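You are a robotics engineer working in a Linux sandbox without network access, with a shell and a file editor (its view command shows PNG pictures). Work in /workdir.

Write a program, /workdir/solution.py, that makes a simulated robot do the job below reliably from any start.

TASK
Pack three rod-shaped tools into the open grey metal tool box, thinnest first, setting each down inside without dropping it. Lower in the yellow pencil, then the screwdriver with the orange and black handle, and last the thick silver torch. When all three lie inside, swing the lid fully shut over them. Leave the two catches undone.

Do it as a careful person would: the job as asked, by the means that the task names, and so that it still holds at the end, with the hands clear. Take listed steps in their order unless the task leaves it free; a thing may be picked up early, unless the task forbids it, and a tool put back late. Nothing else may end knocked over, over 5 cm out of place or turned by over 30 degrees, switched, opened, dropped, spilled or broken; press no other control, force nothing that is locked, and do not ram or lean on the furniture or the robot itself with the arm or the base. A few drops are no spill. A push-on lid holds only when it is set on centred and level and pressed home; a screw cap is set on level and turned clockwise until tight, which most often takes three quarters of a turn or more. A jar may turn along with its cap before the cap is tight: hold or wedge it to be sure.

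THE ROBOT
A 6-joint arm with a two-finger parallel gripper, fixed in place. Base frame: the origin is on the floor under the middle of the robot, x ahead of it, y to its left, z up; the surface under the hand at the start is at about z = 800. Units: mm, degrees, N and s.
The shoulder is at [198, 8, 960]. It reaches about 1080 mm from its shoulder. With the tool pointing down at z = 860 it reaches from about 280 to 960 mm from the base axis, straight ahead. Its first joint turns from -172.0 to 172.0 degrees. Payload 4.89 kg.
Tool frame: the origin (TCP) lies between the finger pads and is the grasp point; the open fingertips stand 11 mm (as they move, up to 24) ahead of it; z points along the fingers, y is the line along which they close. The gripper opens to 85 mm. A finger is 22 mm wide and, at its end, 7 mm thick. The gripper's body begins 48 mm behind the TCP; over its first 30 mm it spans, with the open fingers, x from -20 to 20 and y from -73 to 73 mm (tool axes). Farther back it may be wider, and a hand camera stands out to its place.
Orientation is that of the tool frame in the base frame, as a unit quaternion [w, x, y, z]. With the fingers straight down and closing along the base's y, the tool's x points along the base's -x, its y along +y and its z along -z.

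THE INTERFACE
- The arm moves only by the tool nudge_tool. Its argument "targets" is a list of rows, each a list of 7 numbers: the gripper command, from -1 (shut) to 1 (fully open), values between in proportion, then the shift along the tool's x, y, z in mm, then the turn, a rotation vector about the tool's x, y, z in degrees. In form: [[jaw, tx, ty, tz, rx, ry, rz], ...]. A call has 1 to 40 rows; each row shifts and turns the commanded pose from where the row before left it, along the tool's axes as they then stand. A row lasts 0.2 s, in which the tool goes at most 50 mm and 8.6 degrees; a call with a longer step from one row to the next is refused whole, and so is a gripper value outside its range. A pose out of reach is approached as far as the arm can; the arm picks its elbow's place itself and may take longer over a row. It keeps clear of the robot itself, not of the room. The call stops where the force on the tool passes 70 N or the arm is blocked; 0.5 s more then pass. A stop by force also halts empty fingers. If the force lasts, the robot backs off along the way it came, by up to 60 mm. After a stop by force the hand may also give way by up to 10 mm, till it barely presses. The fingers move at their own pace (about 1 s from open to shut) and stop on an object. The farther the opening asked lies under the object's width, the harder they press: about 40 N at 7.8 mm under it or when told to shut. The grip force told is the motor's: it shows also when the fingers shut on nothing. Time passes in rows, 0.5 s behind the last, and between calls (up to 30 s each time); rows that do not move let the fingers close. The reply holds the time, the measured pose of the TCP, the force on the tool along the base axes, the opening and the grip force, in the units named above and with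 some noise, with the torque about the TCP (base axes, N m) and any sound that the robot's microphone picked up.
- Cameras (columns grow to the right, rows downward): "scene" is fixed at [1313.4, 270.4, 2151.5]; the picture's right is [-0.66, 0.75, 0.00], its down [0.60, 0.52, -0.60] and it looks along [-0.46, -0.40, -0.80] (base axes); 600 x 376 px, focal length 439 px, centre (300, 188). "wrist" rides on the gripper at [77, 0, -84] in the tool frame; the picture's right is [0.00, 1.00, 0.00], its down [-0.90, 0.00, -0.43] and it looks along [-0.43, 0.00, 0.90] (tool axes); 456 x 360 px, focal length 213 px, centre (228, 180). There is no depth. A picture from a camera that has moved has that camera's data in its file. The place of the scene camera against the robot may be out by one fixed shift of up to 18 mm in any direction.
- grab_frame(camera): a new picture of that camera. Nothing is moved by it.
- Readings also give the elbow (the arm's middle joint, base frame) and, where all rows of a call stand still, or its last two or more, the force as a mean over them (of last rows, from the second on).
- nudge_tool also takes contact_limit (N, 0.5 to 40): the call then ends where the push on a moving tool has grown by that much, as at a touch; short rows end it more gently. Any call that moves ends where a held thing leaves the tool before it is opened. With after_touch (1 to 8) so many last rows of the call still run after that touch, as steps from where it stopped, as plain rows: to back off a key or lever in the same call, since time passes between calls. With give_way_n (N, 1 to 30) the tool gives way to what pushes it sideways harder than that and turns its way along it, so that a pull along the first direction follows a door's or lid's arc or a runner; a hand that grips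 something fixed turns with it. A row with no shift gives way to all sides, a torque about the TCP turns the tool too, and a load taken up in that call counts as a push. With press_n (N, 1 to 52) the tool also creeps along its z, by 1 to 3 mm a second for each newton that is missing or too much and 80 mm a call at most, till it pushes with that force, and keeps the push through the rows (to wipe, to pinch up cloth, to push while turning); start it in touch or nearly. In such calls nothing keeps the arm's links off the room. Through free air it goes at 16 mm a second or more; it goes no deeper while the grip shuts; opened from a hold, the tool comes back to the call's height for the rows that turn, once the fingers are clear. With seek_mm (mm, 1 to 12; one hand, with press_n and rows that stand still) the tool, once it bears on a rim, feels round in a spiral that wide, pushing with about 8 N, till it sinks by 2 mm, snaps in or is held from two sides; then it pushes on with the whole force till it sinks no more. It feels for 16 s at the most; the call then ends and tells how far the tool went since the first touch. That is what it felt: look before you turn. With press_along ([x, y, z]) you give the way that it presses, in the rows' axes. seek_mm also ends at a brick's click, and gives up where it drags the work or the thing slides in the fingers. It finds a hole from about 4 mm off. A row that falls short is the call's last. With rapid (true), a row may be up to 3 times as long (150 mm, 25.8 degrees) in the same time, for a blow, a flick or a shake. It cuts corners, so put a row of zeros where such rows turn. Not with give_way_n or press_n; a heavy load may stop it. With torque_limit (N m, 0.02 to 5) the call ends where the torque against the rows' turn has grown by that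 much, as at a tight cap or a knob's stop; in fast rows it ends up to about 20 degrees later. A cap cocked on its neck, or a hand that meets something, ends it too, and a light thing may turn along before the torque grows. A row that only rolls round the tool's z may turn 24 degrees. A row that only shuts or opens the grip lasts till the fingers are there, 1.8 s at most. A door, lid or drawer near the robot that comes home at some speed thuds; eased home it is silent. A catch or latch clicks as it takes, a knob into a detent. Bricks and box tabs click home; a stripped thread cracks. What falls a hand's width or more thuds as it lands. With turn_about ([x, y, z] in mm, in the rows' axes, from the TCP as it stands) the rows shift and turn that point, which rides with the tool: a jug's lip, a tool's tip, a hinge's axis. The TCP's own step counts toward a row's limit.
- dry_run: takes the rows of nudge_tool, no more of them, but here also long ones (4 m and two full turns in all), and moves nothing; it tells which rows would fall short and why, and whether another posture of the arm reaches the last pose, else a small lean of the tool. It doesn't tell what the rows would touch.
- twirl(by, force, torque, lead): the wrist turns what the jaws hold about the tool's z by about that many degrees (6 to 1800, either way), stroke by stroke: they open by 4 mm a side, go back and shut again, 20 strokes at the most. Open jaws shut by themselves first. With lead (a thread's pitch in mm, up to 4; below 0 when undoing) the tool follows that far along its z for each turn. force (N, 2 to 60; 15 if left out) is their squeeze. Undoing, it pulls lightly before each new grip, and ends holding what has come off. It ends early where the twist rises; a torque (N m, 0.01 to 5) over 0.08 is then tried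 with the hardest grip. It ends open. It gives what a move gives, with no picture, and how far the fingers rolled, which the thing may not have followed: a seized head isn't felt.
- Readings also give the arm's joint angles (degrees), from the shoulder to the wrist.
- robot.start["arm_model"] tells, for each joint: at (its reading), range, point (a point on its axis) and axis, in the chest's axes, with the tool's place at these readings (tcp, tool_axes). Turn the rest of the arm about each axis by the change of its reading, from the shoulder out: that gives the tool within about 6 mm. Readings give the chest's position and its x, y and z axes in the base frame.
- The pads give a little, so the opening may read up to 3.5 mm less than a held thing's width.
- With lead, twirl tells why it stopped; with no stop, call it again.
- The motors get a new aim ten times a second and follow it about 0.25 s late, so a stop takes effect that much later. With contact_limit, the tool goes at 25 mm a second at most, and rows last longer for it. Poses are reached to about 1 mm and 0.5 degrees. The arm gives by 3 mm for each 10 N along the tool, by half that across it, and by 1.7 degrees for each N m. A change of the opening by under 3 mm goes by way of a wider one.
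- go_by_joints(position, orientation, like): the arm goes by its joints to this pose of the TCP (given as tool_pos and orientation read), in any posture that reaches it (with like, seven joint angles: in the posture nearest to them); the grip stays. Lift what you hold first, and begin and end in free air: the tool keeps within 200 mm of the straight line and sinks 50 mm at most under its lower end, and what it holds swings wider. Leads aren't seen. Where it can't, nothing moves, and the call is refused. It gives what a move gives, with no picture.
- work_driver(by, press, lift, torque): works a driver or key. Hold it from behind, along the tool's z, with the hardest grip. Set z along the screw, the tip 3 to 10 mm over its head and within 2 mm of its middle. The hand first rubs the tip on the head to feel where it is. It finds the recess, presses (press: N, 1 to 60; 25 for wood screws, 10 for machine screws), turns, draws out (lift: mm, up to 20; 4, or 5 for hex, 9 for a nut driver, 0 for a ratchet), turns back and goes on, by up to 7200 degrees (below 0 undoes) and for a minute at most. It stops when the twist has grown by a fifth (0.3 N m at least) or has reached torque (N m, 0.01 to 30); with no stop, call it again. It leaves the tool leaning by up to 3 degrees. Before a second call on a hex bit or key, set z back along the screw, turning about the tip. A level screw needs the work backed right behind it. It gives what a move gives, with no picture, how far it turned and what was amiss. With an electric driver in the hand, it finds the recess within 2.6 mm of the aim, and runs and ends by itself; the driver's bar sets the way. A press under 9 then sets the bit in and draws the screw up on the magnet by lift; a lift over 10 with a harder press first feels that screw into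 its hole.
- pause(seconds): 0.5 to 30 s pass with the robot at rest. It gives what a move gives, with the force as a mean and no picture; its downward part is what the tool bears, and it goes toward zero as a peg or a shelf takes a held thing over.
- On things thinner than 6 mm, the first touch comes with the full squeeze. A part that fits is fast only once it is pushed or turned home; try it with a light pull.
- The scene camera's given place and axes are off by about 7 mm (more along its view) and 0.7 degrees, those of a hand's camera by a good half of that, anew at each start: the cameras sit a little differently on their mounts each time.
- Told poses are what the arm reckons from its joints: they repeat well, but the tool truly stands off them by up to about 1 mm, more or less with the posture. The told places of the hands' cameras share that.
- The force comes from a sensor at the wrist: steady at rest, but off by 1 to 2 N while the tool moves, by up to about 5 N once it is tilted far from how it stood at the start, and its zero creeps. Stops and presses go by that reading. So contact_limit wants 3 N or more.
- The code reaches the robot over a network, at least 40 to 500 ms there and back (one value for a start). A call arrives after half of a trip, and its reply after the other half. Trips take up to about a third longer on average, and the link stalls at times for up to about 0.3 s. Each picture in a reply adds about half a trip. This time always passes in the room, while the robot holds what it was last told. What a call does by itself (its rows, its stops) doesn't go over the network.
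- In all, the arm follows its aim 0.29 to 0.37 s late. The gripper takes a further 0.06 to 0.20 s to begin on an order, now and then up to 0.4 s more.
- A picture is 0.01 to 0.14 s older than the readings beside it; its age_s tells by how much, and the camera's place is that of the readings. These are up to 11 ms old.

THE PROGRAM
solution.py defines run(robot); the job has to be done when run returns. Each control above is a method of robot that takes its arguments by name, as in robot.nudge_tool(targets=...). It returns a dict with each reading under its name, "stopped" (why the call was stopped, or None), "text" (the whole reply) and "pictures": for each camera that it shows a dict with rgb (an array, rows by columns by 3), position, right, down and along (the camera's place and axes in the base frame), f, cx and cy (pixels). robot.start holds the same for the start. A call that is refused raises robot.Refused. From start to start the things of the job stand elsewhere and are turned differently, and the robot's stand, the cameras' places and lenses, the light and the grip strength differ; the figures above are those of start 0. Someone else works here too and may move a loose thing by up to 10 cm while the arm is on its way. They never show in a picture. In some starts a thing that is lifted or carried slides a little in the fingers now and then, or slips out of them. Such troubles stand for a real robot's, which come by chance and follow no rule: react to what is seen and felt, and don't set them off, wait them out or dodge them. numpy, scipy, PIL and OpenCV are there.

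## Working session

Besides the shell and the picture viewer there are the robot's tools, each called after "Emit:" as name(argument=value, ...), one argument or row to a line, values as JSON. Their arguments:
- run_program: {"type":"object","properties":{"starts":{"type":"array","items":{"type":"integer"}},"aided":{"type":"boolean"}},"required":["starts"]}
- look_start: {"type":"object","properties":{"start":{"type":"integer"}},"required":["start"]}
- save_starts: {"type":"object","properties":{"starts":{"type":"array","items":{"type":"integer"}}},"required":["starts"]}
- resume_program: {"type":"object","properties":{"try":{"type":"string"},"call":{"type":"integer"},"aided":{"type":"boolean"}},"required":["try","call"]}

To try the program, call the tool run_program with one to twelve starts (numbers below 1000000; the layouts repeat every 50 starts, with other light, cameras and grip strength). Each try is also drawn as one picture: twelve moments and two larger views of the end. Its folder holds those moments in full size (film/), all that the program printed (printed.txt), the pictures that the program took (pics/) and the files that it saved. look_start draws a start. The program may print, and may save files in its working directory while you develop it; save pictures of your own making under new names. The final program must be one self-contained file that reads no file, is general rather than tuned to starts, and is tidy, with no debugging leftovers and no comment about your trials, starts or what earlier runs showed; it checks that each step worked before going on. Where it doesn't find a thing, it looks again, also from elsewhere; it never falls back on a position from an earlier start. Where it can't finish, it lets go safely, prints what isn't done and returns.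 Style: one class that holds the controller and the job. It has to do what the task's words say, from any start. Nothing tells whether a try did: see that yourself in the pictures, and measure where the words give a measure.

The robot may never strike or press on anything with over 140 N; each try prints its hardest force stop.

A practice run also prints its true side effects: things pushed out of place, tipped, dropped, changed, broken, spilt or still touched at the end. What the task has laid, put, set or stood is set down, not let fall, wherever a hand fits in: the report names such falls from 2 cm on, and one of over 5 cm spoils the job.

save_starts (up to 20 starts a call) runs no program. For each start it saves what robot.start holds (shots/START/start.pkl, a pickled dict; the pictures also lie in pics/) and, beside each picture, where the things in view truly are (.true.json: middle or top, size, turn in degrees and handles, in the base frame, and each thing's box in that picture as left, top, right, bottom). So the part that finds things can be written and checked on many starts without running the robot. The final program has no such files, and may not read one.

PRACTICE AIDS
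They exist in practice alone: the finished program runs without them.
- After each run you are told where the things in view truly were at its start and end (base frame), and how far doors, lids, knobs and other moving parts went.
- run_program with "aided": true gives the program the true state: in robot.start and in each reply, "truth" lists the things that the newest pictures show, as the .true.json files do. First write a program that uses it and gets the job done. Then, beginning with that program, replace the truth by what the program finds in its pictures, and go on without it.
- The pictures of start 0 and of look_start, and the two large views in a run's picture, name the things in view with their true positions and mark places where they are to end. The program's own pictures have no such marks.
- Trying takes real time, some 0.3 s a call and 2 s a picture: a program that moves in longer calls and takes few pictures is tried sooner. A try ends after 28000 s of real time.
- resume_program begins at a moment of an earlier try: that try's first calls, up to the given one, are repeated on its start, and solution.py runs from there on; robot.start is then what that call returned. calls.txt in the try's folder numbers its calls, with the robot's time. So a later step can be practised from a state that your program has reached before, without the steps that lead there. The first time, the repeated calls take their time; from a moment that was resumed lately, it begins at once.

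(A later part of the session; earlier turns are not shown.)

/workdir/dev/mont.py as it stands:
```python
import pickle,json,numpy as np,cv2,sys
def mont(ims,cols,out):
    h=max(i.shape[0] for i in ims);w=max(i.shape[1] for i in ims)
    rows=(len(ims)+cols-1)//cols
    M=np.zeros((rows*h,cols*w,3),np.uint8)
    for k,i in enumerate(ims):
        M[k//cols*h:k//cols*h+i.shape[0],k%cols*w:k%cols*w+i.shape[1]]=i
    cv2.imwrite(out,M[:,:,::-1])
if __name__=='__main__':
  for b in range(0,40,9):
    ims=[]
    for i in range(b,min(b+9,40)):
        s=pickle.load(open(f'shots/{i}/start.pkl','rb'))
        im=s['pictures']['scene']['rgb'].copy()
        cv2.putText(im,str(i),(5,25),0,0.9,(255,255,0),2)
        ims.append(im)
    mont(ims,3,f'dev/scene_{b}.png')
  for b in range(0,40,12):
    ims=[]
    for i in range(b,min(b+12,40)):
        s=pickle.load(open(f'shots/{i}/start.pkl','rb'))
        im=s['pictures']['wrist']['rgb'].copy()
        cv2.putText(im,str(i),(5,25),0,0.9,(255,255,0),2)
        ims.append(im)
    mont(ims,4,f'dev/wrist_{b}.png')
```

View /workdir/dev/scene_0.png

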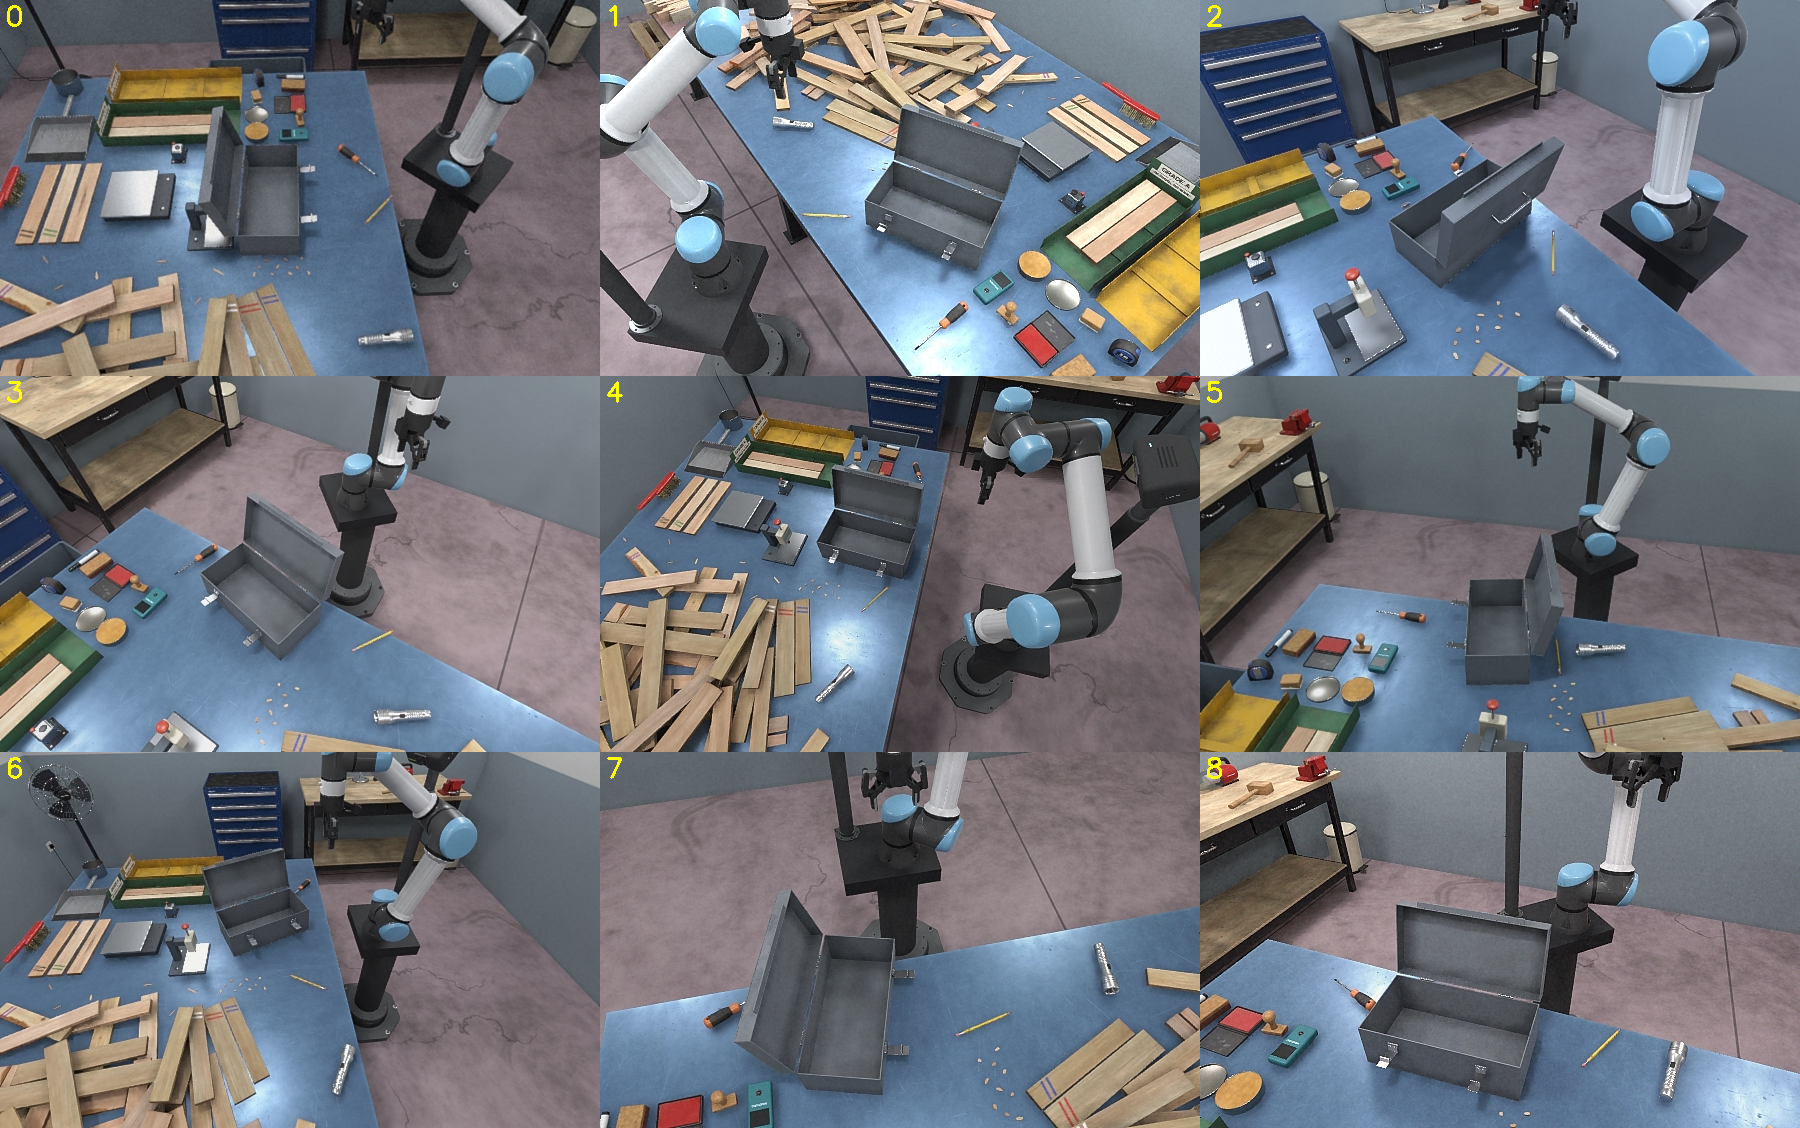

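View /workdir/dev/wrist_0.png

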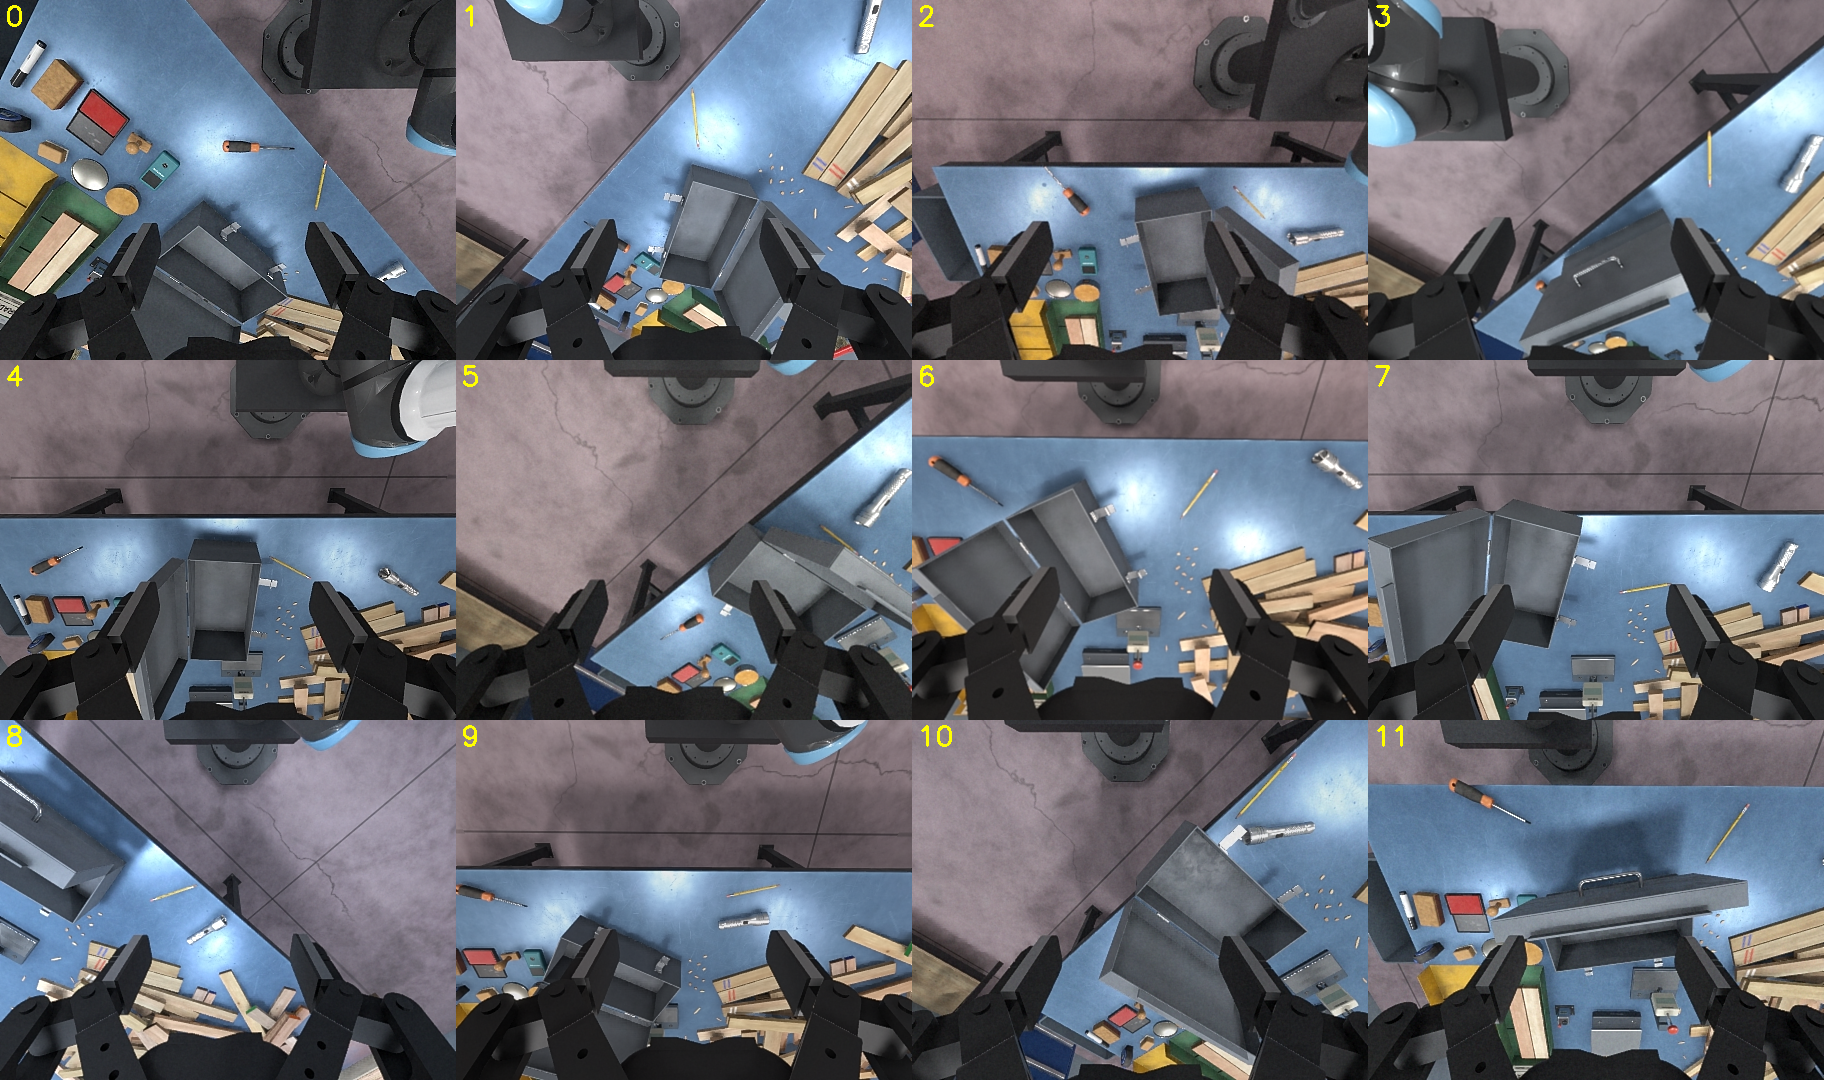

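```bash
cd /workdir; cat > dev/truth.py <<'E'
import pickle,json,numpy as np
def load(i):
    s=pickle.load(open(f'/workdir/shots/{i}/start.pkl','rb'))
    t={}
    for c in ['scene','wrist']:
        for th in json.load(open(f'/workdir/shots/{i}/pics/000_{c}.true.json'))['things']:
            t.setdefault(th['name'],th).setdefault('cams',[]).append(c)
    return s,t
E
python3 -c "
import sys; sys.path.insert(0,'dev')
from truth import *
for i in range(60):
    s,t=load(i)
    b=t['tool box']; c=np.array(b['centre'][:2]); a=np.radians(b['yaw']); R=np.array([[np.cos(a),np.sin(a)],[-np.sin(a),np.cos(a)]])
    rel=(b['yaw']-np.degrees(np.arctan2(c[1],c[0]))+180)%360-180
    o=f'{i} box r={np.hypot(*c):.0f} az={np.degrees(np.arctan2(c[1],c[0])):.0f} rel={rel:.0f} z={b[\"foot_top_z\"]} sz={b[\"size\"]} lid={t[\"tool box lid\"][\"now\"]}'
    for n in ['pencil','cross screwdriver','torch']:
        if n not in t: o+=' | none'; continue
        p=np.array(t[n]['centre'][:2]); q=R@(p-c)
        o+=f' | r={np.hypot(*p):.0f} az={np.degrees(np.arctan2(p[1],p[0])):.0f} ({q[0]:.0f},{q[1]:.0f}) y{(t[n][\"yaw\"]-b[\"yaw\"])%180:.0f} {len(t[n][\"cams\"])}'
    print(o)
"
```

```text
0 box r=828 az=-32 rel=-15 z=[800.0, 933.0] sz=[209.0, 400.0, 133.0] lid=105.0 | r=461 az=-17 (-399,14) y47 2 | r=457 az=-47 (-342,-216) y134 2 | r=838 az=11 (-356,495) y5 2
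1 box r=755 az=24 rel=49 z=[800.0, 933.0] sz=[209.0, 400.0, 133.0] lid=105.0 | r=430 az=41 (-132,341) y114 2 | r=761 az=-4 (-327,-173) y157 2 | r=708 az=84 (199,700) y111 2
2 box r=709 az=-36 rel=137 z=[800.0, 933.0] sz=[209.0, 400.0, 133.0] lid=105.0 | r=458 az=-24 (252,112) y126 2 | r=847 az=-64 (-304,273) y115 2 | r=539 az=6 (467,-49) y178 2
3 box r=751 az=40 rel=174 z=[800.0, 933.0] sz=[209.0, 400.0, 133.0] lid=105.0 | r=741 az=73 (170,-384) y159 2 | r=828 az=15 (-36,355) y176 2 | r=989 az=77 (25,-593) y136 2
4 box r=770 az=-20 rel=-74 z=[800.0, 933.0] sz=[209.0, 400.0, 133.0] lid=105.0 | r=627 az=-2 (-229,-114) y154 2 | r=991 az=-54 (547,-100) y30 2 | r=766 az=27 (-607,-88) y151 2
5 box r=759 az=20 rel=128 z=[800.0, 933.0] sz=[209.0, 400.0, 133.0] lid=105.0 | r=724 az=37 (205,-76) y88 2 | r=944 az=-3 (-360,140) y162 2 | r=672 az=49 (354,-62) y5 2
6 box r=632 az=-5 rel=-62 z=[800.0, 933.0] sz=[209.0, 400.0, 133.0] lid=105.0 | r=540 az=33 (-390,-28) y35 2 | r=565 az=-42 (216,-317) y116 2 | r=775 az=61 (-770,53) y128 2
7 box r=718 az=-21 rel=-85 z=[800.0, 933.0] sz=[209.0, 400.0, 133.0] lid=105.0 | r=762 az=7 (-363,-16) y28 2 | r=801 az=-45 (333,-18) y41 2 | r=830 az=37 (-724,-217) y92 2
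8 box r=731 az=-55 rel=-167 z=[800.0, 933.0] sz=[209.0, 400.0, 133.0] lid=105.0 | r=636 az=-22 (114,-372) y151 2 | r=806 az=-83 (102,366) y67 2 | r=745 az=-11 (77,-546) y168 2
9 box r=914 az=-23 rel=-7 z=[800.0, 933.0] sz=[209.0, 400.0, 133.0] lid=105.0 | r=572 az=10 (-470,253) y133 2 | r=940 az=-51 (-30,-458) y100 2 | r=675 az=7 (-366,285) y132 2
10 box r=629 az=27 rel=-66 z=[800.0, 933.0] sz=[209.0, 400.0, 133.0] lid=105.0 | r=470 az=53 (-272,-104) y1 2 | r=856 az=4 (365,14) y156 2 | r=576 az=48 (-227,1) y136 2
11 box r=647 az=18 rel=172 z=[800.0, 933.0] sz=[209.0, 400.0, 133.0] lid=105.0 | r=621 az=54 (190,-334) y145 2 | r=320 az=-23 (371,266) y53 2 | r=966 az=65 (82,-696) y100 2
12 box r=791 az=-55 rel=-35 z=[800.0, 933.0] sz=[209.0, 400.0, 133.0] lid=105.0 | r=456 az=-51 (-298,-162) y109 2 | r=984 az=-58 (185,69) y99 2 | r=411 az=-26 (-471,-81) y57 2
13 box r=902 az=26 rel=-70 z=[800.0, 933.0] sz=[209.0, 400.0, 133.0] lid=105.0 | r=627 az=45 (-299,-220) y156 2 | r=1036 az=-10 (553,-273) y9 2 | r=542 az=61 (-448,-324) y177 2
14 box r=791 az=-55 rel=-35 z=[800.0, 933.0] sz=[209.0, 400.0, 133.0] lid=105.0 | r=428 az=-51 (-316,-183) y148 2 | r=963 az=-61 (192,15) y116 2 | r=386 az=-24 (-496,-97) y36 2
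15 box r=737 az=-20 rel=118 z=[800.0, 933.0] sz=[209.0, 400.0, 133.0] lid=105.0 | r=692 az=1 (260,-37) y91 2 | r=835 az=-48 (-345,185) y143 2 | r=661 az=14 (420,-8) y146 2
16 box r=921 az=-65 rel=16 z=[800.0, 933.0] sz=[209.0, 400.0, 133.0] lid=105.0 | r=675 az=-39 (-220,366) y90 2 | r=824 az=-91 (-272,-296) y174 2 | r=750 az=-29 (-181,511) y94 2
17 box r=855 az=24 rel=14 z=[800.0, 933.0] sz=[209.0, 400.0, 133.0] lid=105.0 | r=598 az=49 (-242,326) y109 2 | r=1045 az=-2 (-23,-454) y41 2 | r=737 az=62 (-154,509) y146 2
18 box r=823 az=-53 rel=101 z=[800.0, 933.0] sz=[209.0, 400.0, 133.0] lid=105.0 | r=780 az=-28 (353,50) y178 2 | r=880 az=-89 (-481,206) y156 2 | r=884 az=-14 (577,26) y12 2
19 box r=717 az=-32 rel=79 z=[800.0, 933.0] sz=[209.0, 400.0, 133.0] lid=105.0 | r=626 az=3 (311,268) y46 2 | r=451 az=-67 (-323,292) y127 2 | r=924 az=7 (568,109) y146 2
20 box r=647 az=21 rel=-158 z=[800.0, 933.0] sz=[209.0, 400.0, 133.0] lid=105.0 | r=723 az=49 (-120,-321) y165 2 | r=945 az=-1 (-82,410) y130 2 | r=748 az=75 (-34,-645) y106 2
21 box r=721 az=-68 rel=124 z=[800.0, 933.0] sz=[209.0, 400.0, 133.0] lid=105.0 | r=593 az=-54 (203,39) y79 2 | r=920 az=-81 (-262,-35) y48 2 | r=560 az=-38 (372,36) y56 2
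22 box r=810 az=25 rel=120 z=[800.0, 933.0] sz=[209.0, 400.0, 133.0] lid=105.0 | r=734 az=51 (356,-29) y54 2 | r=934 az=-5 (-404,232) y97 2 | r=740 az=60 (473,-34) y107 2
23 box r=766 az=-30 rel=107 z=[800.0, 933.0] sz=[209.0, 400.0, 133.0] lid=105.0 | r=673 az=-15 (199,60) y100 2 | r=1019 az=-56 (-478,-8) y48 2 | r=696 az=-1 (373,53) y170 2
24 box r=726 az=-21 rel=32 z=[800.0, 933.0] sz=[209.0, 400.0, 133.0] lid=105.0 | r=453 az=6 (-167,343) y64 2 | r=588 az=-54 (-364,-150) y101 2 | r=441 az=45 (-253,630) y24 2
25 box r=924 az=-62 rel=11 z=[800.0, 933.0] sz=[209.0, 400.0, 133.0] lid=105.0 | r=576 az=-54 (-333,141) y164 2 | r=826 az=-79 (-181,-220) y79 2 | r=666 az=-19 (-343,521) y83 2
26 box r=905 az=23 rel=-76 z=[800.0, 933.0] sz=[209.0, 400.0, 133.0] lid=105.0 | r=618 az=30 (-137,-265) y108 2 | r=999 az=-7 (478,-161) y35 2 | r=622 az=69 (-548,-352) y21 2
27 box r=614 az=-7 rel=110 z=[800.0, 933.0] sz=[209.0, 400.0, 133.0] lid=105.0 | r=480 az=40 (431,148) y141 2 | r=603 az=-41 (-276,224) y178 2 | r=587 az=17 (251,-10) y169 2
28 box r=801 az=-49 rel=114 z=[800.0, 933.0] sz=[209.0, 400.0, 133.0] lid=105.0 | r=868 az=-24 (351,-138) y168 2 | r=917 az=-78 (-405,183) y130 2 | r=1013 az=-0 (754,-191) y104 2
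29 box r=796 az=-17 rel=-67 z=[800.0, 933.0] sz=[209.0, 400.0, 133.0] lid=105.0 | r=684 az=4 (-293,-48) y64 2 | r=783 az=-41 (260,-200) y156 2 | r=715 az=22 (-506,-42) y99 2
30 box r=799 az=3 rel=93 z=[800.0, 933.0] sz=[209.0, 400.0, 133.0] lid=105.0 | r=720 az=31 (340,146) y47 2 | r=800 az=-30 (-439,155) y140 2 | r=877 az=40 (527,72) y86 2
31 box r=856 az=18 rel=-77 z=[800.0, 933.0] sz=[209.0, 400.0, 133.0] lid=105.0 | r=730 az=48 (-405,-135) y10 2 | r=991 az=-9 (436,-70) y104 2 | r=565 az=49 (-365,-295) y103 2
32 box r=768 az=-40 rel=89 z=[800.0, 933.0] sz=[209.0, 400.0, 133.0] lid=105.0 | r=568 az=-7 (303,299) y153 2 | r=652 az=-76 (-390,234) y133 2 | r=899 az=-0 (567,85) y21 2
33 box r=826 az=5 rel=-77 z=[800.0, 933.0] sz=[209.0, 400.0, 133.0] lid=105.0 | r=581 az=20 (-199,-224) y79 2 | r=979 az=-17 (385,-7) y13 2 | r=479 az=51 (-443,-404) y124 2
34 box r=753 az=9 rel=-5 z=[800.0, 933.0] sz=[209.0, 400.0, 133.0] lid=105.0 | r=554 az=17 (-209,49) y131 2 | r=491 az=-12 (-279,-211) y129 2 | r=882 az=55 (-200,617) y178 2
35 box r=696 az=-42 rel=-12 z=[800.0, 933.0] sz=[209.0, 400.0, 133.0] lid=105.0 | r=584 az=-1 (-334,329) y88 2 | r=601 az=-81 (-147,-411) y103 2 | r=890 az=1 (-175,592) y51 2
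36 box r=838 az=28 rel=33 z=[800.0, 933.0] sz=[209.0, 400.0, 133.0] lid=105.0 | r=564 az=66 (-142,501) y82 2 | r=862 az=1 (-274,-292) y10 2 | r=826 az=75 (99,649) y81 2
37 box r=946 az=-24 rel=24 z=[800.0, 933.0] sz=[209.0, 400.0, 133.0] lid=105.0 | r=585 az=8 (-285,466) y61 2 | r=1034 az=-51 (-208,-413) y64 2 | r=632 az=29 (-310,690) y31 2
38 box r=684 az=-18 rel=-176 z=[800.0, 933.0] sz=[209.0, 400.0, 133.0] lid=105.0 | r=554 az=28 (274,-418) y171 2 | r=690 az=-58 (186,434) y78 2 | r=574 az=50 (428,-558) y104 2
39 box r=870 az=25 rel=-71 z=[800.0, 933.0] sz=[209.0, 400.0, 133.0] lid=105.0 | r=730 az=41 (-244,-93) y21 2 | r=1009 az=-2 (439,-117) y176 2 | r=720 az=65 (-536,-149) y50 2
40 box r=773 az=-48 rel=93 z=[800.0, 933.0] sz=[209.0, 400.0, 133.0] lid=105.0 | r=744 az=-21 (340,94) y27 2 | r=703 az=-73 (-299,153) y131 2 | r=685 az=-6 (464,239) y73 2
41 box r=767 az=-29 rel=94 z=[800.0, 933.0] sz=[209.0, 400.0, 133.0] lid=105.0 | r=701 az=2 (371,140) y128 2 | r=627 az=-71 (-401,333) y1 2 | r=911 az=9 (568,13) y7 2
42 box r=684 az=-50 rel=-83 z=[800.0, 933.0] sz=[209.0, 400.0, 133.0] lid=105.0 | r=691 az=-27 (-275,-14) y98 2 | r=702 az=-84 (380,-151) y132 2 | r=698 az=-7 (-496,-115) y131 2
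43 box r=721 az=-5 rel=95 z=[800.0, 933.0] sz=[209.0, 400.0, 133.0] lid=105.0 | r=619 az=16 (231,122) y118 2 | r=721 az=-42 (-419,182) y7 2 | r=745 az=30 (430,70) y174 2
44 box r=674 az=26 rel=10 z=[800.0, 933.0] sz=[209.0, 400.0, 133.0] lid=105.0 | r=598 az=61 (-124,374) y162 2 | r=825 az=-17 (-170,-544) y110 2 | r=572 az=79 (-248,510) y116 2
45 box r=926 az=22 rel=26 z=[800.0, 933.0] sz=[209.0, 400.0, 133.0] lid=105.0 | r=633 az=44 (-203,360) y101 2 | r=930 az=-7 (-296,-356) y127 2 | r=751 az=53 (-86,469) y87 2
46 box r=804 az=16 rel=-64 z=[800.0, 933.0] sz=[209.0, 400.0, 133.0] lid=105.0 | r=727 az=36 (-267,-2) y130 2 | r=789 az=-7 (247,-204) y8 2 | r=631 az=68 (-621,-156) y17 2
47 box r=690 az=1 rel=-72 z=[800.0, 933.0] sz=[209.0, 400.0, 133.0] lid=105.0 | r=855 az=35 (-459,165) y170 2 | r=828 az=-35 (450,-164) y36 2 | r=757 az=21 (-249,101) y49 2
48 box r=730 az=-12 rel=92 z=[800.0, 933.0] sz=[209.0, 400.0, 133.0] lid=105.0 | r=669 az=14 (298,119) y55 2 | r=906 az=-43 (-469,-28) y38 2 | r=721 az=37 (556,240) y35 2
49 box r=697 az=-46 rel=179 z=[800.0, 933.0] sz=[209.0, 400.0, 133.0] lid=105.0 | r=487 az=-28 (236,-144) y87 2 | r=624 az=-80 (172,353) y100 2 | r=757 az=1 (186,-544) y156 2
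50 box r=828 az=-32 rel=-15 z=[800.0, 933.0] sz=[209.0, 400.0, 133.0] lid=105.0 | r=461 az=-17 (-399,14) y47 2 | r=457 az=-47 (-342,-216) y134 2 | r=838 az=11 (-356,495) y5 2
51 box r=755 az=24 rel=49 z=[800.0, 933.0] sz=[209.0, 400.0, 133.0] lid=105.0 | r=430 az=41 (-132,341) y114 2 | r=761 az=-4 (-327,-173) y157 2 | r=708 az=84 (199,700) y111 2
52 box r=709 az=-36 rel=137 z=[800.0, 933.0] sz=[209.0, 400.0, 133.0] lid=105.0 | r=458 az=-24 (252,112) y126 2 | r=847 az=-64 (-304,273) y115 2 | r=539 az=6 (467,-49) y178 2
53 box r=751 az=40 rel=174 z=[800.0, 933.0] sz=[209.0, 400.0, 133.0] lid=105.0 | r=741 az=73 (170,-384) y159 2 | r=828 az=15 (-36,355) y176 2 | r=989 az=77 (25,-593) y136 2
54 box r=770 az=-20 rel=-74 z=[800.0, 933.0] sz=[209.0, 400.0, 133.0] lid=105.0 | r=627 az=-2 (-229,-114) y154 2 | r=991 az=-54 (547,-100) y30 2 | r=766 az=27 (-607,-88) y151 2
55 box r=759 az=20 rel=128 z=[800.0, 933.0] sz=[209.0, 400.0, 133.0] lid=105.0 | r=725 az=37 (205,-76) y88 2 | r=944 az=-3 (-361,141) y162 2 | r=672 az=49 (354,-62) y5 2
56 box r=632 az=-5 rel=-62 z=[800.0, 933.0] sz=[209.0, 400.0, 133.0] lid=105.0 | r=540 az=33 (-390,-28) y35 2 | r=565 az=-42 (216,-317) y116 2 | r=775 az=61 (-770,53) y128 2
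57 box r=718 az=-21 rel=-85 z=[800.0, 933.0] sz=[209.0, 400.0, 133.0] lid=105.0 | r=762 az=7 (-362,-15) y28 2 | r=801 az=-45 (334,-18) y42 2 | r=830 az=37 (-723,-217) y92 2
58 box r=731 az=-55 rel=-167 z=[800.0, 933.0] sz=[209.0, 400.0, 133.0] lid=105.0 | r=636 az=-22 (114,-372) y151 2 | r=806 az=-83 (102,366) y67 2 | r=745 az=-11 (77,-546) y168 2
59 box r=914 az=-23 rel=-7 z=[800.0, 933.0] sz=[209.0, 400.0, 133.0] lid=105.0 | r=572 az=10 (-470,253) y133 2 | r=940 az=-51 (-30,-458) y101 2 | r=675 az=7 (-366,285) y132 2
```

View /workdir/dev/scene_9.png

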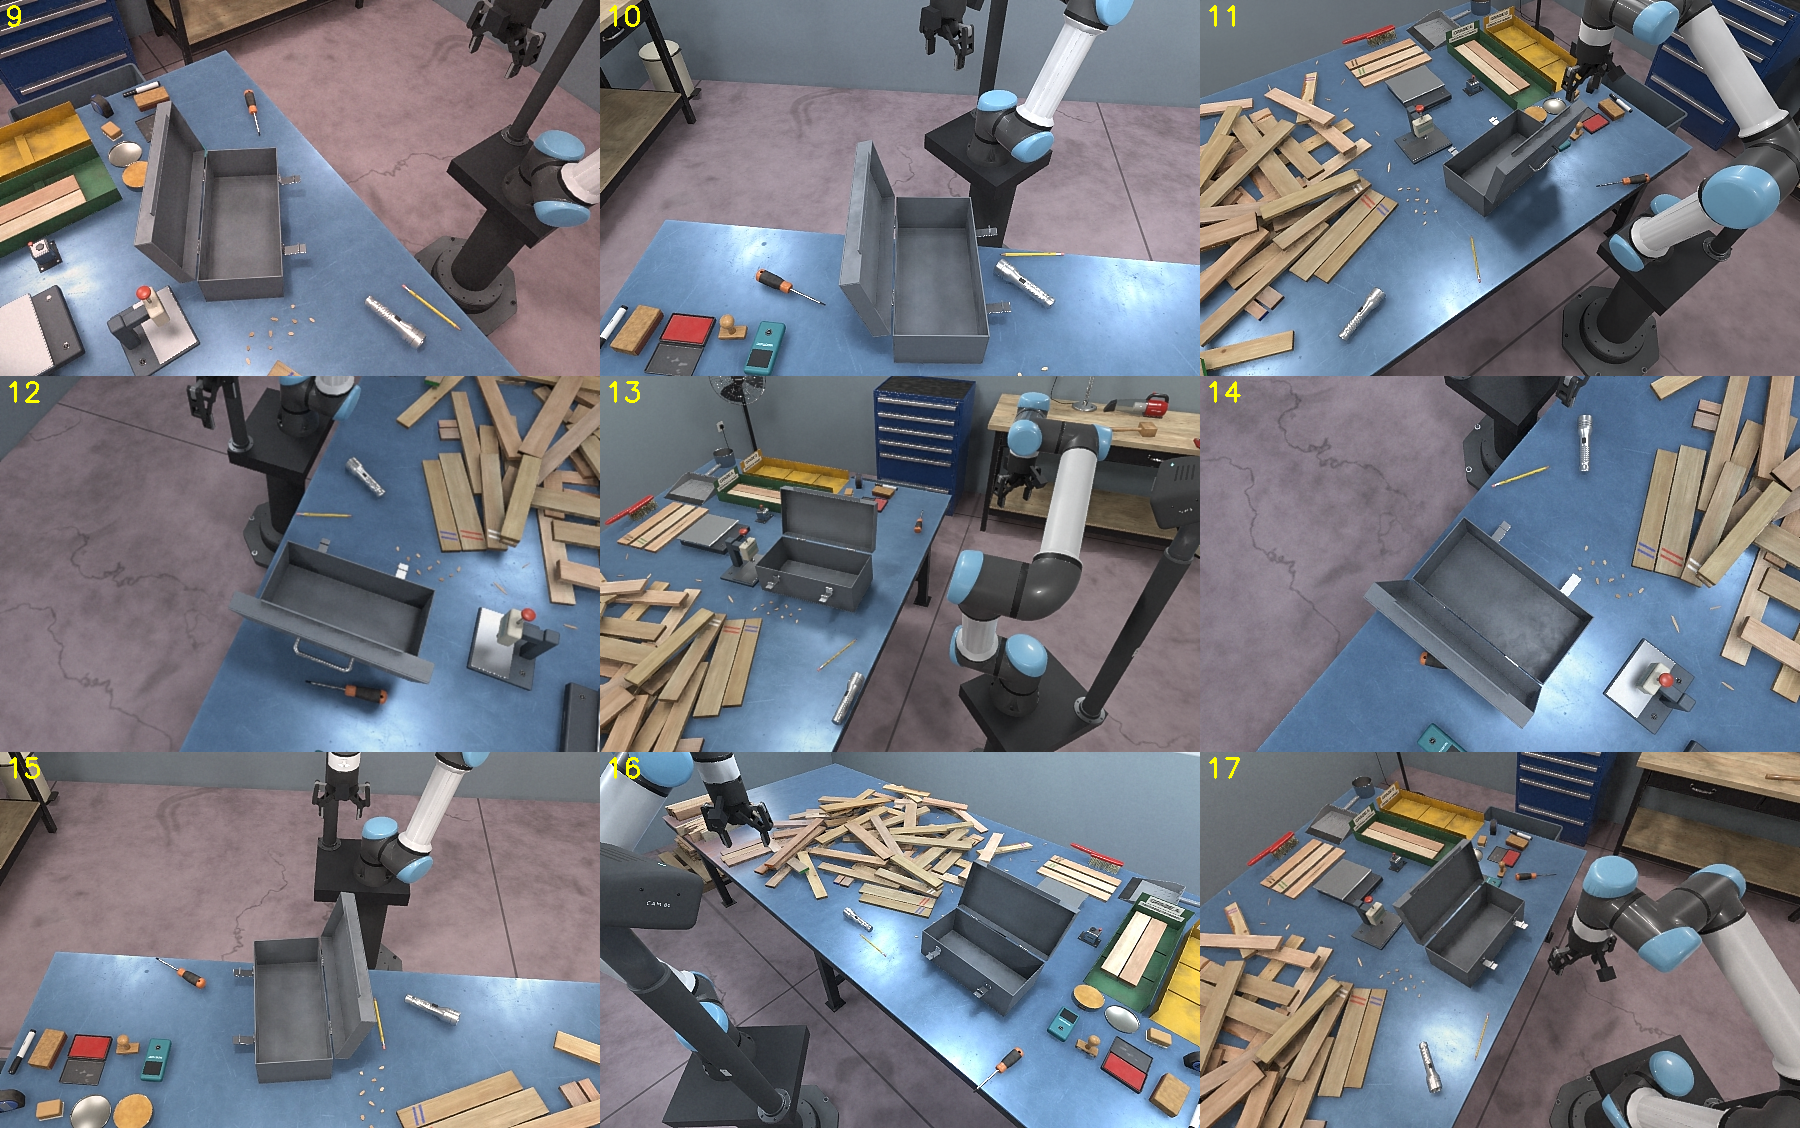

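```bash
cd /workdir; cat > dev/base.py <<'E'
import numpy as np, pickle, time
from scipy.spatial.transform import Rotation as Rot
UP=np.array([0,0,1.])
def unit(v): v=np.asarray(v,float); return v/np.linalg.norm(v,axis=-1,keepdims=True)
def frame(z,xhint):
    z=unit(z); x=unit(xhint-np.dot(xhint,z)*z); return np.column_stack([x,np.cross(z,x),z])
B=np.array([60,0,960.])
def fk(q):
    q1,q2,q3,q4,q5,q6=np.radians(q)
    er=np.array([np.cos(q1),np.sin(q1),0]); el=np.array([-np.sin(q1),np.cos(q1),0])
    E=B+7*el+425*(np.sin(q2)*er+np.cos(q2)*UP)
    W1=E+392*(np.sin(q2+q3)*er+np.cos(q2+q3)*UP)
    a=q2+q3-q4; d=np.cos(a)*er-np.sin(a)*UP; n=np.sin(a)*er+np.cos(a)*UP
    tz=-n*np.sin(q5)+el*np.cos(q5); tx=-np.cos(q6)*d+np.sin(q6)*np.cross(d,tz)
    return W1+127*el+100*d+242*tz, np.column_stack([tx,np.cross(tz,tx),tz])
def ik(p,R,s=1):
    tz=R[:,2];tx=R[:,0];W=p-242*tz-B
    rho=np.hypot(*W[:2])
    if rho<135: return None
    q1=np.arctan2(W[1],W[0])-np.arcsin(134/rho)
    er=np.array([np.cos(q1),np.sin(q1),0]); el=np.array([-np.sin(q1),np.cos(q1),0])
    q5=s*np.arccos(tz@el); n=-(tz-el*np.cos(q5))/np.sin(q5); a=np.arctan2(n@er,n[2])
    d=np.cos(a)*er-np.sin(a)*UP; W1=W-100*d; r,h=W1@er,W1[2]
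    c=(r*r+h*h-425**2-392**2)/(2*425*392)
    if abs(c)>1: return None
    q3=np.arccos(c); q2=np.arctan2(r,h)-np.arctan2(392*np.sin(q3),425+392*c)
    q4=(q2+q3-a+np.radians(76))%(2*np.pi)-np.radians(76)
    return np.degrees([q1,q2,q3,q4,q5,np.arctan2(tx@np.cross(d,tz),-tx@d)])
class Arm:
    def __init__(s,robot):
        s.r=robot; s.jaw=1.; s.take(robot.start); s.p,s.R=s.mp.copy(),s.mR.copy(); s.log=[]
        s.truth={t['name']:t for t in robot.start.get('truth',[])} if not isinstance(robot.start.get('truth'),dict) else robot.start['truth']
    def take(s,o):
        s.o=o
        if 'tool_pos' in o:
            s.mp=np.array(o['tool_pos']); w,x,y,z=o['orientation']; s.mR=Rot.from_quat([x,y,z,w]).as_matrix(); s.q=np.delete(o['joint angles'],2)
    def follow(s,poses,jaw=None,**kw):
        if jaw is not None: s.jaw=jaw
        rows=[];p,R=s.p,s.R
        for P,Q in poses:
            rows.append([s.jaw,*(R.T@(P-p)),*np.degrees(Rot.from_matrix(R.T@Q).as_rotvec())]); p,R=P,Q
        rows=[[float(v) for v in r] for r in rows]
        for k in range(0,len(rows),40):
            o=s.r.nudge_tool(targets=rows[k:k+40],**kw); s.take(o)
            if o['stopped']:
                print('STOP',o['stopped']); s.p,s.R=s.mp.copy(),s.mR.copy(); return o
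        s.p,s.R=p,R
        return o
    def line(s,P,Q=None,step=45,**kw):
        Q=s.R if Q is None else Q
        rv=Rot.from_matrix(s.R.T@Q).as_rotvec()
        n=int(max(1,np.ceil(np.linalg.norm(P-s.p)/step),np.ceil(np.degrees(np.linalg.norm(rv))/8)))
        return s.follow([(s.p+(P-s.p)*k/n,s.R@Rot.from_rotvec(rv*k/n).as_matrix()) for k in range(1,n+1)],**kw)
    def joint(s,P,Q,**kw):
        q0=ik(s.p,s.R);q1=ik(P,Q)
        n=1
        while True:
            ps=[fk(q0+(q1-q0)*k/n) for k in range(n+1)]
            if all(np.linalg.norm(a[0]-b[0])<47 and np.degrees(Rot.from_matrix(a[1].T@b[1]).magnitude())<8.3 for a,b in zip(ps,ps[1:])): break
            n+=1
        return s.follow(ps[1:],**kw)
def campose(campos,target,uphint):
    """tool pose with wrist camera at campos looking at target; picture up near uphint"""
    al=unit(target-campos); dn=unit(-uphint+np.dot(uphint,al)*al); rt=np.cross(dn,al)
    C=np.column_stack([rt,dn,al]); T=np.array([[0,1,0],[-.9026,0,-.4305],[-.4305,0,.9026]]).T
    R=C@T.T; R=Rot.from_matrix(R).as_matrix()
    return campos-R@np.array([77,0,-84.]),R
E
cat > dev/exp1.py <<'E'
def run(robot):
    a=Arm(robot)
    print(robot.start.get('truth'))
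    T=a.truth; b=T['tool box']; c=np.array(b['centre'],float); c[2]=800
    y=np.radians(b['yaw']); X=np.array([np.cos(y),np.sin(y),0]); Y=np.cross(UP,X)
    W=lambda x,y,z: c+x*X+y*Y+z*UP
    pics=[]
    views=[((0,0,620),(30,0,100),-X),((-200,0,500),(60,0,200),-X),((-100,0,450),(130,0,320),-X),((100,-330,500),(130,0,250),-Y),((350,0,480),(150,0,250),X),((400,-250,400),(150,0,250),X-Y),((400,0,300),(150,0,250),X),((400,0,550),(150,0,250),X),((150,0,560),(150,0,250),X)]
    for cp,tg,u in views:
        P,Q=campose(W(*cp),W(*tg),unit(u+UP*0.5))
        q=ik(P,Q); print(cp,None if q is None else q.round(0))
        if q is None or abs(q[5])>172 or q[2]<10: continue
        t=time.time()
        o=a.joint(P,Q)
        print(o['text'],list(o.keys()),list(o['pictures']),time.time()-t); print('err',a.mp-P,a.q-q)
        o=robot.grab_frame(camera='wrist'); print(o['text'],list(o.keys()))
        pics.append(o['pictures']['wrist'])
    pickle.dump(pics,open('pics.pkl','wb'))
E
cat dev/base.py dev/exp1.py > solution.py; python3 -c "
exec(open('dev/base.py').read())
import sys; sys.path.insert(0,'dev')
from truth import load
for i in range(5):
    s,t=load(i); q=np.delete(s['joint angles'],2); p,R=fk(q); print(p-s['tool_pos'],ik(p,R)-q)
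"
```

```text
[ 0.10762024  0.18451056 -0.04552247] [0.00000000e+00 7.10542736e-15 0.00000000e+00 0.00000000e+00
 0.00000000e+00 0.00000000e+00]
[-0.06244734 -0.03923181  0.4157168 ] [ 0.00000000e+00 -1.77635684e-15  1.42108547e-14  0.00000000e+00
  0.00000000e+00  3.55271368e-15]
[ 0.01308063  0.38260793 -0.01297368] [ 0.00000000e+00 -3.55271368e-15  7.10542736e-15  1.42108547e-14
  0.00000000e+00  0.00000000e+00]
[-0.29410855 -0.26141451  0.3362723 ] [-1.42108547e-14  3.55271368e-15 -4.26325641e-14 -4.26325641e-14
  0.00000000e+00  0.00000000e+00]
[-0.10275492 -0.2069015  -0.13038542] [ 0.00000000e+00 -1.77635684e-14  2.84217094e-14  1.42108547e-14
  0.00000000e+00  0.00000000e+00]
```

Emit:
run_program(
  starts=[6],
  aided=true,
)

```text
start 6: the program ran to its end; ended at 16 s after 12 calls; force stops 0; side effects: none; picture: runs/004_start6/film.png
truly, at the start (base frame, mm): pencil middle [452.0, 296.0, 804.0], turned -32.0 degrees; tool box middle [630.0, -52.0, 866.0], turned -67.0 degrees; cross screwdriver middle [423.0, -375.0, 815.0], turned 49.0 degrees; torch middle [378.0, 677.0, 822.0], turned -119.0 degrees; tool box lid middle [694.0, -198.0, 1025.0], turned to 105.0 degrees (shut 0.0, open 105.0)
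truly, at the end (base frame, mm): pencil middle [452.0, 296.0, 804.0], turned -32.0 degrees; tool box middle [630.0, -52.0, 866.0], turned -67.0 degrees; cross screwdriver middle [423.0, -375.0, 815.0], turned 49.0 degrees; torch middle [378.0, 677.0, 822.0], turned -119.0 degrees; tool box lid middle [694.0, -198.0, 1025.0], turned to 105.0 degrees (shut 0.0, open 105.0); right tool box catch middle [477.0, 25.0, 891.0], turned to 80.0 degrees (shut 0.0, open 80.0)
truly, parts that move: tool box lid turns from 0 (shut) to 105 (open) degrees: 105 at the start, 105 to 105 on the way, 105 at the end; left tool box catch turns from 0 (shut) to 80 (open) degrees: 80 at the start, 80 to 80 on the way, 80 at the end; right tool box catch turns from 0 (shut) to 80 (open) degrees: 80 at the start, 80 to 80 on the way, 80 at the end; gauge plunger slides from 0 (shut) to 40 (open) mm: -0 at the start, -0 to -0 on the way, -0 at the end; meter on key slides from 0 (shut) to 2 (open) mm: -0 at the start, -0 to -0 on the way, -0 at the end
, 135.1, 1357.1]
joints allow a turn about the tool's z of: [270.0, -80.0]
chest position: [0.0, -0.2, 960.0]
chest axes: [[1.0, 0.0, 0.0], [0.0, 1.0, 0.0], [0.0, 0.0, 1.0]] ['stopped', 'text', 'time_s', 'tool_pos', 'orientation', 'force', 'ft_torque', 'finger_gap', 'finger_force', 'joint angles', 'elbow', "joints allow a turn about the tool's z of", 'chest position', 'chest axes', 'truth', 'pictures'] [] 1.973494291305542
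err [-0.25872309 -0.25796853 -0.53050804] [0.00033753 0.03613298 0.04625055 0.03405592 0.14265525 0.21797408]
taken ['stopped', 'text', 'taken', 'truth', 'pictures']
(350, 0, 480) None
(400, -250, 400) [ -60.   39.   32.   43.   59. -136.]
time_s: 12.6
tool_pos: [597.9, -412.8, 1188.4]
orientation: [0.293, -0.522, 0.777, 0.197]
force: [-1.3, 0.1, 0.8]
ft_torque: [-0.04, -0.09, -0.1]
finger_gap: 85.1
finger_force: 0.0
joint angles: [-60.1, 38.5, 0.0, 32.9, 43.1, 58.6, -136.0]
elbow: [198.0, -225.9, 1293.0]
joints allow a turn about the tool's z of: [310.0, -30.0]
chest position: [0.1, -0.3, 960.0]
chest axes: [[1.0, -0.0001, 0.0], [0.0001, 1.0, 0.0001], [0.0, -0.0001, 1.0]] ['stopped', 'text', 'time_s', 'tool_pos', 'orientation', 'force', 'ft_torque', 'finger_gap', 'finger_force', 'joint angles', 'elbow', "joints allow a turn about the tool's z of", 'chest position', 'chest axes', 'truth', 'pictures'] [] 1.1612584590911865
err [-0.72114884  0.00513189  0.26844446] [-0.07381903 -0.34559848  0.5274479   0.48212291  0.07189473  0.24221838]
taken ['stopped', 'text', 'taken', 'truth', 'pictures']
(400, 0, 300) None
(400, 0, 550) None
(150, 0, 560) [ -20.   11.   70.   99.  108. -136.]
time_s: 15.9
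tool_pos: [674.4, -159.4, 1251.0]
orientation: [0.12, 0.814, -0.538, 0.184]
force: [0.0, -0.2, -0.2]
ft_torque: [0.02, -0.04, 0.02]
finger_gap: 85.1
finger_force: 0.1
joint angles: [-19.8, 10.8, 0.0, 70.2, 98.9, 108.2, -135.8]
elbow: [136.9, -19.8, 1378.1]
joints allow a turn about the tool's z of: [310.0, -40.0]
chest position: [-0.1, -0.1, 960.0]
chest axes: [[1.0, 0.0001, 0.0001], [-0.0001, 1.0, -0.0001], [-0.0001, 0.0001, 1.0]] ['stopped', 'text', 'time_s', 'tool_pos', 'orientation', 'force', 'ft_torque', 'finger_gap', 'finger_force', 'joint angles', 'elbow', "joints allow a turn about the tool's z of", 'chest position', 'chest axes', 'truth', 'pictures'] [] 1.6323068141937256
err [-1.18350755 -0.01198589 -0.03402675] [-0.10149161 -0.09351987  0.09691582 -0.02003314 -0.24448406 -0.1680637 ]
taken ['stopped', 'text', 'taken', 'truth', 'pictures']
```

```bash
cd /workdir; ls -R runs/004_start6 | head -50; cat runs/004_start6/calls.txt | cut -c1-150; grep -E "^\(|err" runs/004_start6/printed.txt; python3 -c "
import pickle,sys,cv2; sys.path.insert(0,'dev')
from mont import mont
P=pickle.load(open('runs/004_start6/pics.pkl','rb'))
mont([cv2.resize(p['rgb'],None,fx=1.5,fy=1.5,interpolation=cv2.INTER_CUBIC) for p in P],3,'dev/v.png')"
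```

```text
runs/004_start6:
calls.txt
film
film.png
pics
pics.pkl
printed.txt
solution.py

runs/004_start6/film:
00_0s.png
01_0s.png
02_6s.png
03_6s.png
04_6s.png
05_6s.png
06_13s.png
07_13s.png
08_13s.png
09_13s.png
10_16s.png
11_16s.png

runs/004_start6/pics:
000_scene.json
000_scene.png
000_wrist.json
000_wrist.png
002_wrist.json
002_wrist.png
004_wrist.json
004_wrist.png
007_wrist.json
007_wrist.png
009_wrist.json
009_wrist.png
012_wrist.json
012_wrist.png
014_wrist.json
014_wrist.png
1 2.6 s nudge_tool
2 2.8 s grab_frame
3 4.7 s nudge_tool
4 4.9 s grab_frame
5 6.4 s nudge_tool
6 6.5 s grab_frame
7 10.2 s nudge_tool
8 10.4 s grab_frame
9 12.6 s nudge_tool
10 12.8 s grab_frame
11 15.9 s nudge_tool
12 16.0 s grab_frame
(0, 0, 620) [-28.  34.  16.  32.  76.  37.]
err [-0.95679052 -0.18608349 -0.0350651 ] [ 0.0222271  -0.4154833   0.70891369  0.3752929   0.09801316 -0.03062778]
(-200, 0, 500) [ -4.   2.  77.  86. 104.  63.]
err [-0.48208557  0.48136067 -0.8896232 ] [ 0.01103045  0.02919948  0.00953651 -0.20218968 -0.04821912  0.06090228]
(-100, 0, 450) [ -8.   3.  86. 109. 120.  54.]
err [-0.70193419 -0.52969292 -0.10525333] [-0.16566028  0.01011943 -0.21340603 -0.45634938 -0.39291503 -0.02654573]
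(100, -330, 500) [-61. -21.  99.  96.  64. -94.]
err [-0.25872309 -0.25796853 -0.53050804] [0.00033753 0.03613298 0.04625055 0.03405592 0.14265525 0.21797408]
(350, 0, 480) None
(400, -250, 400) [ -60.   39.   32.   43.   59. -136.]
err [-0.72114884  0.00513189  0.26844446] [-0.07381903 -0.34559848  0.5274479   0.48212291  0.07189473  0.24221838]
(400, 0, 300) None
(400, 0, 550) None
(150, 0, 560) [ -20.   11.   70.   99.  108. -136.]
err [-1.18350755 -0.01198589 -0.03402675] [-0.10149161 -0.09351987  0.09691582 -0.02003314 -0.24448406 -0.1680637 ]
```

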